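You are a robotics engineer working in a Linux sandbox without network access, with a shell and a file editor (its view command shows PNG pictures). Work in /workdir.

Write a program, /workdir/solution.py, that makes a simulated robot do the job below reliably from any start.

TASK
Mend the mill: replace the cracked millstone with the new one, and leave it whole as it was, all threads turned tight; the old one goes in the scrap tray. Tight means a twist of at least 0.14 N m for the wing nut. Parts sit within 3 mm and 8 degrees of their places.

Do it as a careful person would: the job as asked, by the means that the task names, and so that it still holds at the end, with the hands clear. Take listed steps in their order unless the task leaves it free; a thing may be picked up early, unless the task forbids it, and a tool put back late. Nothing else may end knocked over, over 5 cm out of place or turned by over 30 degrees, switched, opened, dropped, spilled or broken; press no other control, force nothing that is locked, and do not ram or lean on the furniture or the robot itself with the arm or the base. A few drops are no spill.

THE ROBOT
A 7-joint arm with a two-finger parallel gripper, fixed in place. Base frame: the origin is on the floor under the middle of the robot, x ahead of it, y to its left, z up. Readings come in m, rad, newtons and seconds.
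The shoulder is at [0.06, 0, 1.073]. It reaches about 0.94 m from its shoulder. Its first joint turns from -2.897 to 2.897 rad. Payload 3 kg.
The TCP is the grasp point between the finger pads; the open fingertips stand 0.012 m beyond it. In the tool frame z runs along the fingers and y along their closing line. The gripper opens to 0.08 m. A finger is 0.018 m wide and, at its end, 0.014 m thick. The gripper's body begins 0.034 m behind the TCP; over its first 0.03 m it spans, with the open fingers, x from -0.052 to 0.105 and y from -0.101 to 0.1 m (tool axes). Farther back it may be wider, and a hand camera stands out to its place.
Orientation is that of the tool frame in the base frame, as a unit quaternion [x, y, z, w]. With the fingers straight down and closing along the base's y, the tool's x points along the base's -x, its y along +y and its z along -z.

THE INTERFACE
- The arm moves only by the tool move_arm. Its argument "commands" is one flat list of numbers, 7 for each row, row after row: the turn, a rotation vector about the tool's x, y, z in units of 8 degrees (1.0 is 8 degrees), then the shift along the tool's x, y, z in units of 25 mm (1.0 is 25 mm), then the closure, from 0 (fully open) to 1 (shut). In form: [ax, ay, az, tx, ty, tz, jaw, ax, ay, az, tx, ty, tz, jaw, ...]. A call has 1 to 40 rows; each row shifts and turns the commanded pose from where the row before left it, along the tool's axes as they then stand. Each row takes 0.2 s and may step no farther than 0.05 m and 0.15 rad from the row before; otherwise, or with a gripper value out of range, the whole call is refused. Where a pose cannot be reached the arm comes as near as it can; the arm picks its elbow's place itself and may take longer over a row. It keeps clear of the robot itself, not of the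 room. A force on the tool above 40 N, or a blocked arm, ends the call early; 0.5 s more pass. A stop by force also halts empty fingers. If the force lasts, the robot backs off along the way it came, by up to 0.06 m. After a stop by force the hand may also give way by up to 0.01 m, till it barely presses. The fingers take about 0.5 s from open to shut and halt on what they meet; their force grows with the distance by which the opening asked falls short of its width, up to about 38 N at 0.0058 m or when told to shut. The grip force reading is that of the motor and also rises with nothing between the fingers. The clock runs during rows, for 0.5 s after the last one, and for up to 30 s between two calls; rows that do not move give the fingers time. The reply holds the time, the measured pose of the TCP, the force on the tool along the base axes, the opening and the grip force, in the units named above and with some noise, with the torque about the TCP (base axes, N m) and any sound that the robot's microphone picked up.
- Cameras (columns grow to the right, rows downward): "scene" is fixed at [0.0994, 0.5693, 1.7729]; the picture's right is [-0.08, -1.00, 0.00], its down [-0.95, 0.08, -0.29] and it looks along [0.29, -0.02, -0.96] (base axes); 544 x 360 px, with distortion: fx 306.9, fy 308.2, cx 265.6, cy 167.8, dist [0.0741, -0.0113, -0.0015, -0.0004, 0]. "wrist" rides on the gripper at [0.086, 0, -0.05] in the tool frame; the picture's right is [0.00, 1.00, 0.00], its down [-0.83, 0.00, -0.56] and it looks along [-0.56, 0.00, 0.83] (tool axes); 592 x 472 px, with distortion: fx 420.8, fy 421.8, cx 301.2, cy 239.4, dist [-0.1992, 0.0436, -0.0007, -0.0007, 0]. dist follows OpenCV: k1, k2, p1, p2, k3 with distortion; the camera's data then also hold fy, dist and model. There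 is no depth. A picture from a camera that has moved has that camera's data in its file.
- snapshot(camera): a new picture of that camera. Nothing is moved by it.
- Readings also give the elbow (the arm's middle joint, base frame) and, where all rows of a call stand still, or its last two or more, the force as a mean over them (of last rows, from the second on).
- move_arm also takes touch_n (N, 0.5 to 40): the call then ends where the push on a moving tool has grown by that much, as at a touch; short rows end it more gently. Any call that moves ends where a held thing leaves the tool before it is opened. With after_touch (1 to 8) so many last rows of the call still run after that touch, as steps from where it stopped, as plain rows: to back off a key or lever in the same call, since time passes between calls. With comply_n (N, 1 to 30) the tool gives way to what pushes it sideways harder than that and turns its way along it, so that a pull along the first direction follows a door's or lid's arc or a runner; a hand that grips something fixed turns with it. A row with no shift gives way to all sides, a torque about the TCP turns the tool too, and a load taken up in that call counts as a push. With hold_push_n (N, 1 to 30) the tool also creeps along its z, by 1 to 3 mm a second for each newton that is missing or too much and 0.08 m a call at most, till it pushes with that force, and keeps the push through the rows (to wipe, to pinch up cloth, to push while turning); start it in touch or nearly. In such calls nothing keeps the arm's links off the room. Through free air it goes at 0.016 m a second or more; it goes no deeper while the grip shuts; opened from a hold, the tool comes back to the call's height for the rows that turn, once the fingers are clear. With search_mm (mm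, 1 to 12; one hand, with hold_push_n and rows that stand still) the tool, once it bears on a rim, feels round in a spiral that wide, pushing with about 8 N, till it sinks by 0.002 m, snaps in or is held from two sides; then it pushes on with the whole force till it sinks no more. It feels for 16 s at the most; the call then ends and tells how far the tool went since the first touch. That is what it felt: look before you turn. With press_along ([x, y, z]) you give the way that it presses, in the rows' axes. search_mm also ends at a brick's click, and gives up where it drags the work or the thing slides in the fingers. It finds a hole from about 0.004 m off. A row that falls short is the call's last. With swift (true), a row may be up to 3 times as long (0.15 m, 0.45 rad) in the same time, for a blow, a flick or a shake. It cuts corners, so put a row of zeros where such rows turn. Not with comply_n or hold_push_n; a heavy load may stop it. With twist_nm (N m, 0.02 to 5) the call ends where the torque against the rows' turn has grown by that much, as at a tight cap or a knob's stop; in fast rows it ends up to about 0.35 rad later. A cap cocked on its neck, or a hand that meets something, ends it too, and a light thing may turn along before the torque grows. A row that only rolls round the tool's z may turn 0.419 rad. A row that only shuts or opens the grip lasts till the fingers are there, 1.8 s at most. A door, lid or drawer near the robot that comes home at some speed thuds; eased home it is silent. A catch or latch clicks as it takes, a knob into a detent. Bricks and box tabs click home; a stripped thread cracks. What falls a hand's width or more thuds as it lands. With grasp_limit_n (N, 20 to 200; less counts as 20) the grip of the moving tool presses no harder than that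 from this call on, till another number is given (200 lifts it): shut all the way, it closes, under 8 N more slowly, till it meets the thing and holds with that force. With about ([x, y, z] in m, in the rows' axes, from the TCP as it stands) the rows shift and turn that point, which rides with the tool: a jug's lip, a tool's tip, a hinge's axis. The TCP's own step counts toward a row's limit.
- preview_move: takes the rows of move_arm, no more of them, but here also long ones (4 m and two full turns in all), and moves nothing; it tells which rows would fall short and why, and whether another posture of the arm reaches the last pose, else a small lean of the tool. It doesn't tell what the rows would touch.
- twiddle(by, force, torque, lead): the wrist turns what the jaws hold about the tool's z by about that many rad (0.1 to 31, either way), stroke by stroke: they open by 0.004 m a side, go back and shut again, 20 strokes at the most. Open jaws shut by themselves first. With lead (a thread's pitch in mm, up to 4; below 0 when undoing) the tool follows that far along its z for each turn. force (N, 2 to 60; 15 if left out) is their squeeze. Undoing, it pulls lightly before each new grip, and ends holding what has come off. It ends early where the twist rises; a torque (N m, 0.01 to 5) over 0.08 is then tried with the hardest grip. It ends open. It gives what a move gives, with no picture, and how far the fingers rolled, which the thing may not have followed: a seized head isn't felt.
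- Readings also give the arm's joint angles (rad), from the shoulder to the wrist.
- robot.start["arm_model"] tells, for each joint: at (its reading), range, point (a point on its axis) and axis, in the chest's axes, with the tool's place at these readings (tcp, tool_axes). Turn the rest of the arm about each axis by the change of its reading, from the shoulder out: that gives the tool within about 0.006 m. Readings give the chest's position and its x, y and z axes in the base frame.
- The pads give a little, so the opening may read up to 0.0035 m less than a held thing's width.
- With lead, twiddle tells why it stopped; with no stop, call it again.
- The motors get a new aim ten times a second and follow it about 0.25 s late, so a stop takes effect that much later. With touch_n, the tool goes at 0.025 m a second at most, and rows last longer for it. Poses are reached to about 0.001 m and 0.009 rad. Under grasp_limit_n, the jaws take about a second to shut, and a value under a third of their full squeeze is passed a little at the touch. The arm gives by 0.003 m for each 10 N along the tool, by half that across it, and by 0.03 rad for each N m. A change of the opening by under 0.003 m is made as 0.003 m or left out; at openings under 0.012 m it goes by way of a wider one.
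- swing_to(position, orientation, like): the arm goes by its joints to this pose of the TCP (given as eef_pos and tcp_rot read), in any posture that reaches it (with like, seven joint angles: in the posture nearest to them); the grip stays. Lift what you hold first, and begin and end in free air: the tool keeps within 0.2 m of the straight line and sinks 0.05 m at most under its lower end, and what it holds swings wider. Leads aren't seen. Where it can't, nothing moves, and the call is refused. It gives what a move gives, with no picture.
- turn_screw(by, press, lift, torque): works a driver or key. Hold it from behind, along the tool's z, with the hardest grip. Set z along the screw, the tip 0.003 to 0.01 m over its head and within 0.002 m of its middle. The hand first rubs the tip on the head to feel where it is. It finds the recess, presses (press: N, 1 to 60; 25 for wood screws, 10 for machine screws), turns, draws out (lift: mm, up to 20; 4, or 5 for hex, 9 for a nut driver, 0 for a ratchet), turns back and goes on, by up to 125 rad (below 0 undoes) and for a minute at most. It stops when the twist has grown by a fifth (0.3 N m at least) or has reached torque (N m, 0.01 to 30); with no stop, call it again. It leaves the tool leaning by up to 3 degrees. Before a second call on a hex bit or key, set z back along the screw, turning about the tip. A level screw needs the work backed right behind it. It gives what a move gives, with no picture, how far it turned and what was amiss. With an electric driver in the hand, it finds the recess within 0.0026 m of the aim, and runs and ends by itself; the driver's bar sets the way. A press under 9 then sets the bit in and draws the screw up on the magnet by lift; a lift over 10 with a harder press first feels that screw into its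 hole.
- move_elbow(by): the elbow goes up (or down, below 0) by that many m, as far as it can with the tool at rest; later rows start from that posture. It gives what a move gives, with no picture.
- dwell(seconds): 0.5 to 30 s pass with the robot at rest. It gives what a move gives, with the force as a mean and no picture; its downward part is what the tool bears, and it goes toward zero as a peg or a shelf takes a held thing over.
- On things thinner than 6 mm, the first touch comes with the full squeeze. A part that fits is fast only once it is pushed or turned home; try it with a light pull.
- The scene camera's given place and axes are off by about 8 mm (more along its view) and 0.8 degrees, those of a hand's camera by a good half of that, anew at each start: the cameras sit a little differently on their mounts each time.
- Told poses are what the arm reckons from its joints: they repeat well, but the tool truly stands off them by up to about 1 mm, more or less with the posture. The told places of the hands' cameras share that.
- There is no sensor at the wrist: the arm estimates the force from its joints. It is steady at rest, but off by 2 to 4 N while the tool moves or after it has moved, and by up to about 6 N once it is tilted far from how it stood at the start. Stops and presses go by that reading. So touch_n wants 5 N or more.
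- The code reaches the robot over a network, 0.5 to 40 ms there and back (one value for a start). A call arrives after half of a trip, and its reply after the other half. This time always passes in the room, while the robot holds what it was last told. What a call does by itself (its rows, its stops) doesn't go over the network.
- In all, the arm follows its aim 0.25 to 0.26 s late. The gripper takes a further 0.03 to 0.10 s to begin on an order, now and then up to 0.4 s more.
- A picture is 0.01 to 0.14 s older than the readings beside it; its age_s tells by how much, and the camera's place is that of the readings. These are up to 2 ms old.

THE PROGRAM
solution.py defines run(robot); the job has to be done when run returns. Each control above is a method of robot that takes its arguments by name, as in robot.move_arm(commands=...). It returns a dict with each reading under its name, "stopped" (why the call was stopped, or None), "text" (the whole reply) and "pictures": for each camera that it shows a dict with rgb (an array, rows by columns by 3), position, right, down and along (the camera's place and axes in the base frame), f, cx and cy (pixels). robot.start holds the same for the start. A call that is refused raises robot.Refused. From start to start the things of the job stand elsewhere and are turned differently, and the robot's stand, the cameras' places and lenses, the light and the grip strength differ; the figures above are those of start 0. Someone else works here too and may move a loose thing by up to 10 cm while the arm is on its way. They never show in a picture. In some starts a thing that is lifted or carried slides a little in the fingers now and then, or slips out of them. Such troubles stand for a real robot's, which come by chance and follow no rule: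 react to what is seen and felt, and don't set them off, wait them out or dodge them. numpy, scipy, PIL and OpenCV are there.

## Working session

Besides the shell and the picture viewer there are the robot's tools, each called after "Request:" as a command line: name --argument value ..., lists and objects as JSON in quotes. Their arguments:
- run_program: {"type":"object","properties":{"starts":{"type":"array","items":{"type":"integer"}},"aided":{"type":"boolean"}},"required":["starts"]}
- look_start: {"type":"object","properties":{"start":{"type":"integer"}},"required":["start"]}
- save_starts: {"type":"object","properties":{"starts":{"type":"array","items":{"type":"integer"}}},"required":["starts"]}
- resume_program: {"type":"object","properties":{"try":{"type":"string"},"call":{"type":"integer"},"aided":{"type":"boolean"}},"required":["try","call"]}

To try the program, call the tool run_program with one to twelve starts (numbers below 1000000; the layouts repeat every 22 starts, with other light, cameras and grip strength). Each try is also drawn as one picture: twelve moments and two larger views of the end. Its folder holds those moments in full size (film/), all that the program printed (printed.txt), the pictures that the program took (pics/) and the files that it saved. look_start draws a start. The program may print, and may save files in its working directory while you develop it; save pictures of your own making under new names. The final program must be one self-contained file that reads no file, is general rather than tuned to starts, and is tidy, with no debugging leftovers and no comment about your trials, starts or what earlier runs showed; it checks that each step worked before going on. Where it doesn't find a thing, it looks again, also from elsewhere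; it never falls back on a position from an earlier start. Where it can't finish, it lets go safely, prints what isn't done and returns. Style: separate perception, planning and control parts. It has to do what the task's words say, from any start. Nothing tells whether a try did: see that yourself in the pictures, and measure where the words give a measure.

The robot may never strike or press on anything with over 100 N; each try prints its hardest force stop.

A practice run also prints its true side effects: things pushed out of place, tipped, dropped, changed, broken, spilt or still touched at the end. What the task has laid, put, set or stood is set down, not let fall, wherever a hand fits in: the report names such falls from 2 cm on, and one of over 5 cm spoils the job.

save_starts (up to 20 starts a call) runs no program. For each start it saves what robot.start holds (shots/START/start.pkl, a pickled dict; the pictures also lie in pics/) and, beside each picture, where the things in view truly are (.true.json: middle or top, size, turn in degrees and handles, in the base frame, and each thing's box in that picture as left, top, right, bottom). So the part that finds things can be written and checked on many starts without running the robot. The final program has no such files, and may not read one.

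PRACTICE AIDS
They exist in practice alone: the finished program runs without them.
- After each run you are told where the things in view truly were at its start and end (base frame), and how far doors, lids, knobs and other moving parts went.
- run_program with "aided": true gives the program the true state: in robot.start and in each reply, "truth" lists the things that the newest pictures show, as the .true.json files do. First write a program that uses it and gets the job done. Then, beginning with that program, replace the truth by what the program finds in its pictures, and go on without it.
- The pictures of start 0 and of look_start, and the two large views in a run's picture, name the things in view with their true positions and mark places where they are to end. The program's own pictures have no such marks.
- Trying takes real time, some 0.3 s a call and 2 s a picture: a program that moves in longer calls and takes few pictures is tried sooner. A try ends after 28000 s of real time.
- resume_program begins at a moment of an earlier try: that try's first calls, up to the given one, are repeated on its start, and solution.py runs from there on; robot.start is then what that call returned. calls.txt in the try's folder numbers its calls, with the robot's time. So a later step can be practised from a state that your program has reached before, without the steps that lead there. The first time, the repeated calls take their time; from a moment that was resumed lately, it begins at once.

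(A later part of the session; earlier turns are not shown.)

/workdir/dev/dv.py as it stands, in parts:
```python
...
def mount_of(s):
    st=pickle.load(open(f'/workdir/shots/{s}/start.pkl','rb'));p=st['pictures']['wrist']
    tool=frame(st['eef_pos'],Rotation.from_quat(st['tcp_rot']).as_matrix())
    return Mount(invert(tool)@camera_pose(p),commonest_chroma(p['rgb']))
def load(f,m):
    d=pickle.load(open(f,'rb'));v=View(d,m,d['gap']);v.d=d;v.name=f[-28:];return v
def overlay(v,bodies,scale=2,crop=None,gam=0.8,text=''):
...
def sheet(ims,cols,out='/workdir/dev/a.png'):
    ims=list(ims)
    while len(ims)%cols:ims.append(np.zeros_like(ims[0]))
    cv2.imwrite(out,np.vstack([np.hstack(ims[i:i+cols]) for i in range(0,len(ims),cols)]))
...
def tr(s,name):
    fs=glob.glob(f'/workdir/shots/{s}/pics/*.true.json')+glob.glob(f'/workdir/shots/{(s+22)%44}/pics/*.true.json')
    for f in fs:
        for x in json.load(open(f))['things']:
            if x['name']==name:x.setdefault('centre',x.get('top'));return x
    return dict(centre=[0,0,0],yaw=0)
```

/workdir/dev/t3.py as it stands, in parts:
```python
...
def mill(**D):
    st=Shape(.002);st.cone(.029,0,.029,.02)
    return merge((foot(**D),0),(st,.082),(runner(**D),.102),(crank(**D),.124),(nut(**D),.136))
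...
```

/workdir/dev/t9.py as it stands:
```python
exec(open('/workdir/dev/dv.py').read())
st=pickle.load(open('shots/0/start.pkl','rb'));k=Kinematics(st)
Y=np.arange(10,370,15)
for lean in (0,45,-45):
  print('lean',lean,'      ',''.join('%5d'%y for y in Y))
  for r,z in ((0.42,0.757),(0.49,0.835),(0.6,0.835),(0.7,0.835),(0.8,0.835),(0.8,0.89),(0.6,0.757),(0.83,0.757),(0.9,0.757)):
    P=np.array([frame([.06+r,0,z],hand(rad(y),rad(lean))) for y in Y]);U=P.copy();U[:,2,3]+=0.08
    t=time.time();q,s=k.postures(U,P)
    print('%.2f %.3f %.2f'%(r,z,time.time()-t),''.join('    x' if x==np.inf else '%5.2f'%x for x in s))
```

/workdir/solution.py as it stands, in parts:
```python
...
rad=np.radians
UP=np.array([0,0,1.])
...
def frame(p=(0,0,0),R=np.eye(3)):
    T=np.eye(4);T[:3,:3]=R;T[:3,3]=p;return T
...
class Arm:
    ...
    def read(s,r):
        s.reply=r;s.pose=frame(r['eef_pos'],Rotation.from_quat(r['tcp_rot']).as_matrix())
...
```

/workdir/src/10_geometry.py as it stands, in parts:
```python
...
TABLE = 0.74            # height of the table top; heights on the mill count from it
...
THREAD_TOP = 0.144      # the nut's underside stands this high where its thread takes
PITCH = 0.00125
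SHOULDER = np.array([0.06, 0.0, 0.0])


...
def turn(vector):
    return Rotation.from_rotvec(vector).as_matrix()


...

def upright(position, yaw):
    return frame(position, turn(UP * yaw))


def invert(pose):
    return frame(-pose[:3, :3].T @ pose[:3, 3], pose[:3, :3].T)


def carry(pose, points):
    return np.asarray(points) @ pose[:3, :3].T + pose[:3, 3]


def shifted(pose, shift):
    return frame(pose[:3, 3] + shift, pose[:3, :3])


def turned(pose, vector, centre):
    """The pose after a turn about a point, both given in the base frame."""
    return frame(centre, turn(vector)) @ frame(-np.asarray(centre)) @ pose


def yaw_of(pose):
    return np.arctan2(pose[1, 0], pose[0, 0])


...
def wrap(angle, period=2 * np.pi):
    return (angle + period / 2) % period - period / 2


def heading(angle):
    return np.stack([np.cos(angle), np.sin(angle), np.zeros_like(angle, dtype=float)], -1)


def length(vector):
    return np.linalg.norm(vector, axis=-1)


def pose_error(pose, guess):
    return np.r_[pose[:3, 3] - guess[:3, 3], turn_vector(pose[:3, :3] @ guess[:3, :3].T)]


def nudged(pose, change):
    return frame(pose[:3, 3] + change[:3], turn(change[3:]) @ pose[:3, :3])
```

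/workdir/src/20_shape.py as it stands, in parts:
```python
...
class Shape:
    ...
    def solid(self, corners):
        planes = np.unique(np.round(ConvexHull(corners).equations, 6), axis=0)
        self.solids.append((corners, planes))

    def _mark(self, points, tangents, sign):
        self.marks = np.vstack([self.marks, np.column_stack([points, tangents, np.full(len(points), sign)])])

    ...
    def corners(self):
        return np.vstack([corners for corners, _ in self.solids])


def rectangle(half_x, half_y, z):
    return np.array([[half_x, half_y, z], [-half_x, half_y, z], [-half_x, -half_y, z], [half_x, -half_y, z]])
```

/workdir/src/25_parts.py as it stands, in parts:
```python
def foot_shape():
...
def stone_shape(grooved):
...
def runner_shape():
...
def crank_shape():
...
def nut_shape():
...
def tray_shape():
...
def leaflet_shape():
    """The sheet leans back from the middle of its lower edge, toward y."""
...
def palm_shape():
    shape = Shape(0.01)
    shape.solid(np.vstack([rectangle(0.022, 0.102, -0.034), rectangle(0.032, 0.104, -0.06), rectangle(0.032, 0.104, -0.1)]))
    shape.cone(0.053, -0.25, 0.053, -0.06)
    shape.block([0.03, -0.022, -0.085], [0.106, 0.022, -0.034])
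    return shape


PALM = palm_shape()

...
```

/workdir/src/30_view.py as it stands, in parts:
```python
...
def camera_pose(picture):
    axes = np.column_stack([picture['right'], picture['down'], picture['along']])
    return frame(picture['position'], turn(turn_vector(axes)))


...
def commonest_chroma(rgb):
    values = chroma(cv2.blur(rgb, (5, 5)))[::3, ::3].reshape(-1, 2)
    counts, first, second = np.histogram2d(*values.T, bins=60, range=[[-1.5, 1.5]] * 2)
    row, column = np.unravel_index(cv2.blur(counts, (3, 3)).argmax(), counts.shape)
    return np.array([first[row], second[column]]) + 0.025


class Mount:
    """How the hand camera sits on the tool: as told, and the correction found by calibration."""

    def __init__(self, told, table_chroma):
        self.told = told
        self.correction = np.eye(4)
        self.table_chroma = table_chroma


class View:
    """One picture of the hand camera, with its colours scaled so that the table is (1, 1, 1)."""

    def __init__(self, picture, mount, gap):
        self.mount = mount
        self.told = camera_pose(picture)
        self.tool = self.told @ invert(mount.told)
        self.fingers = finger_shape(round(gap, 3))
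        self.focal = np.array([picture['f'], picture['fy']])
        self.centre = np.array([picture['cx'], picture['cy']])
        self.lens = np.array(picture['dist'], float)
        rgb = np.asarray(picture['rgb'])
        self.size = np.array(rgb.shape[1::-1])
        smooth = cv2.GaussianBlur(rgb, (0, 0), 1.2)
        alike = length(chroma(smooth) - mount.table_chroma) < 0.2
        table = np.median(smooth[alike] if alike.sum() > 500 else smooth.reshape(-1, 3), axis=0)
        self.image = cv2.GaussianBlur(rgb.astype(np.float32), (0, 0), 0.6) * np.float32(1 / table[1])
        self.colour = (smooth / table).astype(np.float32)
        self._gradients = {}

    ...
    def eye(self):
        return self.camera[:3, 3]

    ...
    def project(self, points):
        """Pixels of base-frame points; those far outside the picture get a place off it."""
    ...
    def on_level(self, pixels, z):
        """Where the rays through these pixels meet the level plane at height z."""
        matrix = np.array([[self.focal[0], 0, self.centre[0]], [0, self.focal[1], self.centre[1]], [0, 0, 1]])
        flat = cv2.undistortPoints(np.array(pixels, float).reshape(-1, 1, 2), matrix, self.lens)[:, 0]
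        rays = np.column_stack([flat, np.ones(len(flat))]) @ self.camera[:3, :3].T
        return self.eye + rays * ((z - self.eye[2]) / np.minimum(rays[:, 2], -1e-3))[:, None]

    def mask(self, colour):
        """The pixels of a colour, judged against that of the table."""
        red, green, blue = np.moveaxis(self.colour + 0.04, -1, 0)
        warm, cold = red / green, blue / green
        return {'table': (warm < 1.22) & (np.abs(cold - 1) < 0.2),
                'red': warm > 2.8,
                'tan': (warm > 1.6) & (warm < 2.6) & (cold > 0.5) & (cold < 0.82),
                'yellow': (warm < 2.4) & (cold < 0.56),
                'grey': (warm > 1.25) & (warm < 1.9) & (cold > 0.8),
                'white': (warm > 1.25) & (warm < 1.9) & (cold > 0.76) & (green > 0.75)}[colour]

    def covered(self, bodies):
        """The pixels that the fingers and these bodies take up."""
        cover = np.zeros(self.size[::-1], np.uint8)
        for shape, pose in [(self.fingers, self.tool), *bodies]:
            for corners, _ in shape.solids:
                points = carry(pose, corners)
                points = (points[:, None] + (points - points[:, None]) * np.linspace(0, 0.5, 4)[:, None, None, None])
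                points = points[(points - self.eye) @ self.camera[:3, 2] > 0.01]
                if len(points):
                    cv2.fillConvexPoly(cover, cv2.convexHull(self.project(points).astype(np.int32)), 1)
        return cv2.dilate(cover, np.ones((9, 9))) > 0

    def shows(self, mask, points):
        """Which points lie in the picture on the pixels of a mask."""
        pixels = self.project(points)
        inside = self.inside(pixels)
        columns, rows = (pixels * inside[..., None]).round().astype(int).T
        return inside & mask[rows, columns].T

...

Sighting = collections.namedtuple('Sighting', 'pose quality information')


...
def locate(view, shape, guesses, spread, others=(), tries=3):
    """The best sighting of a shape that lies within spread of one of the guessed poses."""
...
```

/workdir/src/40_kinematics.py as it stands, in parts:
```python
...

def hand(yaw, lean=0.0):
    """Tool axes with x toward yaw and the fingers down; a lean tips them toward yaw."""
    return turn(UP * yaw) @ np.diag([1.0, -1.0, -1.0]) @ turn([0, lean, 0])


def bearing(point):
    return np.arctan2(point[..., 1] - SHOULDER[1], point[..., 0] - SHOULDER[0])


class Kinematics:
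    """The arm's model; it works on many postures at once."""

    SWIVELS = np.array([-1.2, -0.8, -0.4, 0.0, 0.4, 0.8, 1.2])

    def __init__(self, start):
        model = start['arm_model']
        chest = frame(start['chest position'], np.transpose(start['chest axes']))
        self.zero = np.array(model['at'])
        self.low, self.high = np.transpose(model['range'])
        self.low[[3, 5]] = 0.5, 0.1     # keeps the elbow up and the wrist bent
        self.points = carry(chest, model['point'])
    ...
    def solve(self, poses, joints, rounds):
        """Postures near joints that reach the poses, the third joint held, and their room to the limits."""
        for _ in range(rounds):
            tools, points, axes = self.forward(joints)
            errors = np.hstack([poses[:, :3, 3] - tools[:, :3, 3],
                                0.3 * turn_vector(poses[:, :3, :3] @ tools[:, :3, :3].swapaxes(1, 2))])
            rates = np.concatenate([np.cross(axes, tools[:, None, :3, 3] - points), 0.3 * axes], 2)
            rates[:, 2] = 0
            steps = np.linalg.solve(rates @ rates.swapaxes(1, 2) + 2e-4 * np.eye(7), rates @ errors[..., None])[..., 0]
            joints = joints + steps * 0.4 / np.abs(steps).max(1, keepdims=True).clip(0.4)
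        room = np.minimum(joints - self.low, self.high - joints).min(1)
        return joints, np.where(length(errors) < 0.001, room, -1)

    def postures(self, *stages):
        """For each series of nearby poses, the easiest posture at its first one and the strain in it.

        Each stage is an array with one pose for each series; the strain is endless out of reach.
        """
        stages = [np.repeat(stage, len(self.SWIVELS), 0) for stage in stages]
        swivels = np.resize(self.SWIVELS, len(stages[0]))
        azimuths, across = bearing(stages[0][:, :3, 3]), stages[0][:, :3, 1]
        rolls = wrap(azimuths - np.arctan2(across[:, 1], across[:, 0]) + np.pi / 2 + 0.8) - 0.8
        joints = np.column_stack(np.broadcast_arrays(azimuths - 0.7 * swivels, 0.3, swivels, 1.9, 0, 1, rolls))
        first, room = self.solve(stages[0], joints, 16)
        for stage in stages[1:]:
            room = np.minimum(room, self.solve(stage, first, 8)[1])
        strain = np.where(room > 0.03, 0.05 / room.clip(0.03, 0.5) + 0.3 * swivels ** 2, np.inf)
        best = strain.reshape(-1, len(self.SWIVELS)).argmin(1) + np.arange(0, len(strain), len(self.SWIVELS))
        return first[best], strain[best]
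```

```bash
cd /workdir; python - <<'E'
import re
p='src/40_kinematics.py';s=open(p).read()
s=s.replace("""        room = np.minimum(joints - self.low, self.high - joints).min(1)
""","""        middle = (self.low + self.high) / 2
        joints = middle + wrap(joints - middle)
        room = np.minimum(joints - self.low, self.high - joints).min(1)
""").replace("rolls = wrap(azimuths - np.arctan2(across[:, 1], across[:, 0]) + np.pi / 2 + 0.8) - 0.8","rolls = azimuths - np.arctan2(across[:, 1], across[:, 0]) + np.pi / 2")
open(p,'w').write(s)
E
OMP_NUM_THREADS=1 python dev/t9.py | sed -n 11,20p
python - <<'E'
exec(open('/workdir/dev/dv.py').read())
for s in (4,5,15,1):
    m=tr(s,'seed mill foot');print(np.hypot(m['centre'][0]-.06,m['centre'][1]))
E
cat src/10* src/40* > solution.py; cat >> solution.py <<'E'
def run(robot):
    k=Kinematics(robot.start);t=0
    for r,az,z,y,l in ((0.42,0,1.2,180,4),(0.42,35,1.2,180,4),(0.76,40,0.99,130,0),(0.76,40,0.99,310,0),(0.76,40,0.99,60,45),(0.76,40,0.99,290,45),(0.6,0,0.99,52,0),(0.5,30,0.99,52,0),(0.74,51,0.99,53,0),(0.74,51,0.99,180,0),(0.5,10,0.99,180,0)):
        P=frame(SHOULDER+r*heading(rad(az))+UP*z,hand(rad(az+y),rad(l)))
        q,s=k.postures(P[None])
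        try:a=robot.swing_to(position=P[:3,3].tolist(),orientation=Rotation.from_matrix(P[:3,:3]).as_quat().tolist(),like=q[0].tolist())
        except robot.Refused as e:print('refused',e);continue
        print('dt %.1f'%(a['time_s']-t),np.round(q[0],2),np.round(a['joint angles']-q[0],2),np.round((a['eef_pos']-P[:3,3])*1e3,1),a['stopped']);t=a['time_s']
    print(a['text'])
E
```

```text
lean 45           10   25   40   55   70   85  100  115  130  145  160  175  190  205  220  235  250  265  280  295  310  325  340  355
0.42 0.757 0.02     x 0.15 0.14 0.13 0.11 0.10 0.10 0.10 0.10 0.10 0.10 0.10 0.10 0.10 0.10 0.10 0.10 0.10 0.10 0.12 0.13 0.14 0.24    x
0.49 0.835 0.02     x 0.22 0.12 0.10 0.10 0.10 0.10 0.10 0.10 0.10 0.10 0.10 0.10 0.10 0.10 0.10 0.10 0.10 0.10 0.10 0.10 0.14 0.29    x
0.60 0.835 0.02  0.42 0.22 0.13 0.10 0.10 0.10 0.10 0.10 0.10 0.10 0.10 0.10 0.10 0.10 0.10 0.10 0.10 0.10 0.10 0.10 0.10 0.15 0.27 0.53
0.70 0.835 0.02  0.36 0.20 0.13 0.10 0.10 0.10 0.10 0.11    x    x    x    x    x    x    x 1.10 0.10 0.10 0.10 0.10 0.10 0.15 0.24 0.41
0.80 0.835 0.02  0.37 0.18 0.12 0.10 0.10 0.67    x    x    x    x    x    x    x    x    x    x    x    x 0.16 0.10 0.10 0.15 0.21 0.36
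0.80 0.890 0.02  0.58 0.19 0.11 0.10 0.10 0.31    x    x    x    x    x    x    x    x    x    x    x    x 0.13 0.10 0.10 0.14 0.21 0.36
0.60 0.757 0.02  0.28 0.18 0.12 0.10 0.10 0.10 0.10 0.10 0.10 0.10 0.10 0.10 0.10 0.10 0.10 0.10 0.10 0.10 0.10 0.10 0.10 0.14 0.20 0.39
0.83 0.757 0.02  0.37 0.18 0.12 0.12    x    x    x    x    x    x    x    x    x    x    x    x    x    x    x 0.37 0.11 0.14 0.21 0.37
0.90 0.757 0.02     x    x    x    x    x    x    x    x    x    x    x    x    x    x    x    x    x    x    x    x    x    x    x    x
0.7997824704255526
0.7750232254584375
0.7792432226205115
0.7588207957087102
```

Request:
run_program --starts '[9]' --aided true

```text
start 9: the program ran to its end; ended at 37 s after 11 calls; force stops 0; side effects: none; picture: runs/019_start9/film.png
truly, at the start (base frame, m): seed mill foot middle [0.577, -0.018, 0.815], turned -51.0 degrees; new millstone middle [0.742, 0.203, 0.75], turned 59.0 degrees; runner stone middle [0.577, -0.018, 0.856], turned -51.0 degrees; mill crank middle [0.604, -0.05, 0.887], turned -51.0 degrees; wing nut middle [0.577, -0.018, 0.888], turned -51.0 degrees; cracked millstone middle [0.577, -0.018, 0.832], turned -51.0 degrees; scrap tray top [0.77, -0.24, 0.744], turned -90.0 degrees
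truly, at the end (base frame, m): seed mill foot middle [0.577, -0.018, 0.815], turned -51.0 degrees; new millstone middle [0.742, 0.203, 0.75], turned 59.0 degrees; runner stone middle [0.577, -0.018, 0.856], turned -51.0 degrees; mill crank middle [0.604, -0.05, 0.887], turned -51.0 degrees; wing nut middle [0.577, -0.018, 0.888], turned -51.0 degrees; cracked millstone middle [0.577, -0.018, 0.832], turned -51.0 degrees; scrap tray top [0.77, -0.24, 0.744], turned -90.0 degrees; seed mill leaflet middle [0.961, 0.162, 0.873], turned -79.0 degrees
dt 2.2 [ 0.   -0.4   0.    2.14  0.    1.47  0.  ] [ 0.    0.    0.   -0.   -0.    0.    0.01] [-0.1  0.8 -0.3] None
dt 1.7 [ 0.61 -0.4   0.    2.14  0.    1.47  0.  ] [ 0.01 -0.   -0.01 -0.   -0.01  0.    0.01] [-0.7  0.4  0.3] None
dt 2.6 [0.7  0.78 0.   1.11 0.   1.25 0.87] [-0.01  0.    0.01 -0.   -0.01  0.    0.01] [0.  0.5 0.4] None
dt 5.0 [ 0.7   0.78  0.    1.1   0.    1.25 -2.27] [-0.04  0.    0.06  0.   -0.05  0.    0.03] [-0.1 -0.  -0.1] None
dt 5.6 [0.58 0.63 0.   1.5  0.96 0.91 1.4 ] [ 0.01  0.   -0.02  0.    0.01  0.   -0.  ] [ 0.  -0.3 -0.3] None
dt 4.4 [ 0.85  0.69  0.    1.38 -0.9   1.09 -1.33] [ 0.02  0.   -0.02 -0.    0.01  0.   -0.  ] [-0.1  0.1  0. ] None
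dt 5.0 [ 1.07  0.56 -1.2   1.94  0.61  1.06  1.84] [ 0.  0. -0.  0.  0. -0. -0.] [ 0.3  0.5 -0.1] None
dt 2.5 [ 1.73 -0.1  -1.2   2.34 -0.12  0.85  2.33] [ 0.46  0.4  -0.49 -0.02  0.51  0.05 -0.37] [-0.1  0.6  0.3] None
dt 2.5 [ 1.4   0.85 -0.8   1.24  0.6   1.29  1.94] [ 0.04  0.05 -0.09 -0.01  0.08  0.04 -0.03] [-0.3  0.4  0. ] None
dt 3.3 [ 0.89  0.69  0.    1.26  0.    1.19 -0.  ] [-0.01 -0.    0.01 -0.   -0.01  0.    0.  ] [ 0.  -0.1  0.1] None
dt 2.6 [ 0.17 -0.04  0.    2.34  0.    0.84  0.  ] [ 0.07 -0.   -0.08 -0.   -0.    0.   -0.  ] [-0.2 -0.4 -0.1] None
time_s: 37.4
eef_pos: [0.5522, 0.0864, 0.9899]
tcp_rot: [-0.088, 0.996, 0.001, -0.001]
wrist_force: [-2.3, -0.3, 1.4]
moment: [0.05, -0.24, 0.04]
finger_gap: 0.0799
finger_force: 0.0
joint angles: [0.248, -0.037, -0.075, 2.337, 0.0, 0.841, -0.002]
elbow: [0.1301, 0.011, 1.392]
chest position: [-0.0, -0.0001, 1.0731]
chest axes: [[1.0, -0.0001, 0.0], [0.0001, 1.0, 0.0], [0.0, 0.0, 1.0]]
```

```bash
cd /workdir; python - <<'E'
p='src/10_geometry.py';s=open(p).read()
s=s.replace("""PITCH = 0.00125
""","""PITCH = 0.00125
OPEN = 0.08             # the gripper's widest opening
""")
s=s.replace('''def upright(position, yaw):''','''def tool_pose(reading):
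    return frame(reading['eef_pos'], Rotation.from_quat(reading['tcp_rot']).as_matrix())


def upright(position, yaw):''')
s=s.replace('''def heading(angle):''','''def bearing(point):
    return np.arctan2(point[..., 1] - SHOULDER[1], point[..., 0] - SHOULDER[0])


def heading(angle):''')
s=s.replace('''def pose_error(pose, guess):''','''def apart(first, second):
    """The level distance between points."""
    return length((first - second)[..., :2])


def pose_error(pose, guess):''')
s=s.replace('''def nudged(pose, change):''','''def hand(yaw, lean=0.0):
    """Tool axes with x toward yaw and the fingers down; a lean tips them toward yaw."""
    return turn(UP * yaw) @ np.diag([1.0, -1.0, -1.0]) @ turn([0, lean, 0])


def nudged(pose, change):''')
open(p,'w').write(s)

p='src/20_shape.py';s=open(p).read()
s=s.replace('''    def _mark(self''','''    def add(self, other, z):
        """Take in another shape that stands z higher."""
        self.marks = np.vstack([self.marks, other.marks + np.eye(7)[2] * z])
        self.cones += [(first, low + z, second, high + z, centre) for first, low, second, high, centre in other.cones]
        for corners, _ in other.solids:
            self.solid(corners + z * UP)

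    def _mark(self''')
s=s.replace('''        return np.vstack([corners for corners, _ in self.solids])
''','''        return np.vstack([corners for corners, _ in self.solids])

    def skin(self, spacing):
        """Points spread over the solids' faces."""
        shares = np.array([(a, b, 30 - a - b) for a in range(31) for b in range(31 - a)]) / 30
        points = np.vstack([shares @ corners[face] for corners, _ in self.solids
                            for face in ConvexHull(corners).simplices])
        return points[np.unique(np.round(points / spacing), axis=0, return_index=True)[1]]
''')
open(p,'w').write(s)

p='src/25_parts.py';s=open(p).read()
s=s[:s.index('PALM = palm_shape()')]
s+='''Grasp = collections.namedtuple('Grasp', 'tool opening width')


class Thing:
    """Something on the table: what is known of its kind, and its pose when it was last seen.

    colour is the one by which it is spotted; that colour covers about area (m^2) around spot.
    symmetry is the turn about its axis after which it looks the same; lying lists the rolls about
    its x axis at which it can rest when it has fallen over.
    """

    def __init__(self, name, shape, colour, area, spot, symmetry, lying=()):
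        self.name, self.shape, self.colour, self.area = name, shape, colour, area
        self.spot, self.symmetry = np.array(spot, float), rad(symmetry)
        self.rests = [self.resting(frame(axes=turn([roll, 0, 0])), 0) for roll in rad([0, *lying])]
        self.pose, self.seen = np.eye(4), False

    @property
    def position(self):
        return self.pose[:3, 3]

    @property
    def middle(self):
        return carry(self.pose, self.spot)

    def resting(self, pose, floor):
        """The pose, raised or lowered till the thing's lowest point is at the floor's height."""
        return shifted(pose, UP * (floor - carry(pose, self.shape.corners())[:, 2].min()))


class Part(Thing):
    """A thing that goes on the spindle, at the height seat; its grasps are given in its own frame."""

    def __init__(self, name, seat, grasps, *looks, **more):
        super().__init__(name, *looks, **more)
        self.seat, self.grasps = seat, grasps


class World:
    """All things of the job, and which part the hand holds at which pose in the tool's frame."""

    def __init__(self):
        by_rim = [Grasp(frame(0.016 * UP, hand(yaw, rad(45))), OPEN, 0.0565) for yaw in rad(np.arange(0, 360, 10))]
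        by_arm = [Grasp(frame([0.047, 0, 0.0145], hand(np.pi)), 0.036, 0.0132)]
        by_hub = [Grasp(frame(0.015 * UP, hand(yaw)), 0.052, 0.0168) for yaw in (0, np.pi)]
        self.mill = Thing('mill', foot_shape(), 'tan', 0.03, [0, 0, 0.016], 180)
        self.tray = Thing('scrap tray', tray_shape(), 'yellow', 0.02, [0, 0, 0.015], 180)
        self.leaflet = Thing('leaflet', leaflet_shape(), 'white', 0.13, [0, 0, 0], 360)
        self.old = Part('cracked stone', 0.082, by_rim, stone_shape(False), 'grey', 0.003, [0, 0, 0.01], 10, lying=[90])
        self.new = Part('new stone', 0.082, by_rim, stone_shape(True), 'white', 0.003, [0, 0, 0.012], 20, lying=[90, 180])
        self.runner = Part('runner', 0.102, by_rim, runner_shape(), 'grey', 0.003, [0, 0, 0.014], 60, lying=[90, 180])
        self.crank = Part('crank', 0.124, by_arm, crank_shape(), 'white', 0.0016, [0.03, 0, 0.01], 360, lying=[-90, 90])
        self.nut = Part('wing nut', 0.136, by_hub, nut_shape(), 'yellow', 0.0006, [0, 0, 0.012], 180, lying=[110])
        self.stack = [self.old, self.runner, self.crank, self.nut]
        self.parts = [self.new, *self.stack]
        self.held, self.grip = None, None

    def whole_mill(self):
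        """The mill as one thing, with its stack of parts on it."""
        shape = foot_shape()
        for part in self.stack:
            shape.add(part.shape, part.seat)
        return Thing('mill', shape, self.mill.colour, self.mill.area, self.mill.spot, 360)

    def standing(self):
        return [thing for thing in (self.mill, self.tray, self.leaflet, *self.parts)
                if thing.seen and thing is not self.held]

    def bodies(self, *without):
        return [(thing.shape, thing.pose) for thing in self.standing() if thing not in without]

    def on_spindle(self, height, yaw):
        return upright([*self.mill.position[:2], TABLE + height], yaw)

    def mounted(self):
        """The parts that are on the spindle, or were when last seen."""
        return [part for part in self.parts if part is not self.held
                and apart(part.position, self.mill.position) < 0.008 and part.position[2] > TABLE + 0.07]

    def floor(self, point):
        """The height of what bears a thing at this point: the mill's board, the tray or the table."""
        for thing, half_size, height in ((self.mill, [0.1, 0.075], 0.016), (self.tray, [0.075, 0.06], 0.004)):
            if thing.seen and np.all(np.abs(carry(invert(thing.pose), point)[:2]) < half_size):
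                return TABLE + height
        return TABLE


def drooping(pose, angle):
    """The pose of the crank once it has tipped over the rim of the runner's boss by this angle."""
    return turned(pose, angle * pose[:3, 1], carry(pose, [0.013, 0, 0.006]))


'''
open(p,'w').write(s)

p='src/30_view.py';s=open(p).read()
s=s.replace('''    def __init__(self, told, table_chroma):
        self.told = told
        self.correction = np.eye(4)
        self.table_chroma = table_chroma
''','''    def __init__(self, told):
        self.told = told
        self.correction = np.eye(4)
''')
s=s.replace("def __init__(self, picture, mount, gap):","def __init__(self, picture, mount, table_chroma, gap):").replace("mount.table_chroma","table_chroma")
s=s.replace("""                'red': warm > 2.8,
""","")
s=s.replace('''        """The pixels that the fingers and these bodies take up."""''','''        """The pixels that the fingers and these bodies take up, but for flat ones that can bear a thing."""''')
s=s.replace('''                points = carry(pose, corners)
                points = (points[:, None]''','''                points = carry(pose, corners)
                if points[:, 2].max() < TABLE + 0.018:
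                    continue
                points = (points[:, None]''')
open(p,'w').write(s)

p='src/40_kinematics.py';s=open(p).read()
a=s.index('def hand(');b=s.index('class Kinematics')
s=s[:a]+s[b:]
s=s.replace("np.array([-1.2, -0.8, -0.4, 0.0, 0.4, 0.8, 1.2])","np.arange(-1.6, 1.7, 0.4)")
open(p,'w').write(s)
E
cat > src/35_find.py <<'E'
def spot(view, thing, bodies):
    """Places of patches that have the thing's colour and about its size, the likeliest first."""
    mask = (view.mask(thing.colour) & ~view.covered(bodies)).astype(np.uint8)
    mask = cv2.morphologyEx(cv2.morphologyEx(mask, cv2.MORPH_OPEN, np.ones((3, 3))), cv2.MORPH_CLOSE, np.ones((5, 5)))
    ground = view.mask('table') | view.mask('tan') | view.mask('yellow')
    height = TABLE + thing.spot[2]
    found = []
    for outline in cv2.findContours(mask, cv2.RETR_EXTERNAL, cv2.CHAIN_APPROX_NONE)[0]:
        if len(outline) < 12:
            continue
        moments = cv2.moments(cv2.convexHull(view.on_level(outline[:, 0], height)[:, :2].astype(np.float32)))
        if not thing.area / 5 < moments['m00'] < thing.area * 5:
            continue
        place = np.array([moments['m10'] / moments['m00'], moments['m01'] / moments['m00'], height])
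        patch = cv2.fillConvexPoly(np.zeros_like(mask), cv2.convexHull(outline), 1)
        around = cv2.dilate(patch, np.ones((19, 19))) > cv2.dilate(patch, np.ones((11, 11)))
        if around.any() and ground[around].mean() > 0.35 and apart(place, SHOULDER) < 1.0:
            found.append((abs(np.log(moments['m00'] / thing.area)) - ground[around].mean(), place))
    return [place for _, place in sorted(found, key=lambda entry: entry[0])]


def recognise(view, thing, place, floor, bodies):
    """The best sighting of a thing that rests somehow on a level floor, at a place from spot."""
    sightings = []
    for rest in thing.rests:
        guesses = []
        for yaw in np.arange(0, (thing.symmetry if abs(rest[2, 2]) > 0.9 else 2 * np.pi) - 1e-6, rad(10)):
            pose = upright(floor * UP, yaw) @ rest
            middle = carry(pose, thing.spot)
            guesses.append(shifted(pose, view.on_level(view.project(place), middle[2])[0] - middle))
        sightings.append(locate(view, thing.shape, guesses, [0.006, 0.006, 0.003, 0.03, 0.03, 0.15], bodies, 4))
        if sightings[0].quality > SURE:
            break
    return max(sightings, key=lambda seen: seen.quality)


class Ground:
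    """A map of the table top: where the views show it bare, and where they show something else."""

    CELL = 0.006

    def __init__(self, views, bodies):
        self.points = self._grid(1.2) + TABLE * UP
        self.bare, self.taken = np.zeros((2, *self.points.shape[:2]), bool)
        for view in views:
            table = view.mask('table')
            self.bare |= view.shows(table & ~view.covered([]), self.points)
            self.taken |= view.shows(~table & ~view.covered(bodies), self.points)
        self.taken &= ~self.bare
        self.room = self.CELL * cv2.distanceTransform(cv2.medianBlur(self.bare.astype(np.uint8), 3), cv2.DIST_L2, 5)

    def _grid(self, half_size):
        axis = np.arange(-(half_size // self.CELL), half_size // self.CELL + 1) * self.CELL
        return np.stack([*np.meshgrid(axis, axis), np.zeros((len(axis), len(axis)))], -1)

    def notch(self, half_width):
        """Where a board of this width stands across the view: (how well it fits, its lower edge's pose)."""
        evidence = self.bare.astype(np.float32) - self.taken
        places = []
        for yaw in rad(np.arange(0, 360, 2)):
            x, y, _ = np.moveaxis(self._grid(half_width + 0.05) @ turn(UP * yaw), -1, 0)
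            front, back = (-0.03 < y) & (y < 0), (0 < y) & (y < 0.03)
            within, beside = np.abs(x) < half_width, np.abs(np.abs(x) - half_width - 0.02) < 0.02
            pattern = 1.0 * (within & front) - (within & back) + 4.0 * (beside & back)
            scores = cv2.filter2D(evidence, -1, pattern / np.abs(pattern).sum())
            places.append((scores.max(), upright(self.points.reshape(-1, 3)[scores.argmax()], yaw)))
        return max(places, key=lambda place: place[0])


E
cat > dev/dv.py.new <<'E'
E
python - <<'E'
p='/workdir/dev/dv.py';s=open(p).read()
s=s.replace("    return Mount(invert(tool)@camera_pose(p),commonest_chroma(p['rgb']))","    m=Mount(invert(tool)@camera_pose(p));m.chroma=commonest_chroma(p['rgb']);return m").replace("View(d,m,d['gap'])","View(d,m,m.chroma,d['gap'])")
open(p,'w').write(s)
p='/workdir/src/30_view.py';s=open(p).read()
s=s.replace("Sighting = collections.namedtuple('Sighting', 'pose quality information')","Sighting = collections.namedtuple('Sighting', 'pose quality information')\nLIKELY, SURE = 0.45, 0.7     # qualities of a sighting")
open(p,'w').write(s)
E
rm dev/dv.py.new
cat > dev/t7.py <<'E'
exec(open('/workdir/dev/dv.py').read())
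ims=[]
for s in (1,2,4,7,12,16):
    m=mount_of(s);w=World();W=w.whole_mill()
    V=[load(f'runs/017_start{s}/0{k}_survey.pkl',m) for k in range(3)]
    se=recognise(V[1],W,spot(V[1],W,[])[0],TABLE,[])
    t0=time.time();g=Ground(V,[(W.shape,se.pose)]);t1=time.time();q,P=g.notch(0.211);print(s,q,P[:3,3],np.degrees(yaw_of(P)),t1-t0,time.time()-t1)
    ims.append(overlay(V[1],[(leaflet_shape(),P)],scale=0.8))
    o=np.zeros((*g.bare.shape,3),np.uint8);o[g.bare]=(90,90,0);o[g.room>0.1]=(0,200,0);o[g.taken]=(0,0,150)
    ims.append(cv2.resize(o[80:,160:],ims[-1].shape[1::-1]))
sheet(ims,4)
E
OMP_NUM_THREADS=1 python dev/t7.py
```

```text
1 0.8893442 [0.798 0.702 0.74 ] -48.000000000000036 0.12939238548278809 2.0728986263275146
2 0.9381444 [ 0.84  -0.072  0.74 ] -84.00000000000003 0.12405276298522949 2.019252061843872
4 0.81352454 [0.756 0.612 0.74 ] -41.99999999999999 0.11689209938049316 2.006714344024658
7 0.9360825 [0.948 0.12  0.74 ] -84.00000000000003 0.11246037483215332 1.9907093048095703
12 0.93995863 [0.792 0.042 0.74 ] -94.00000000000001 0.11809539794921875 1.9873054027557373
16 0.887295 [0.66  0.696 0.74 ] -41.99999999999999 0.10853862762451172 2.009580612182617
```

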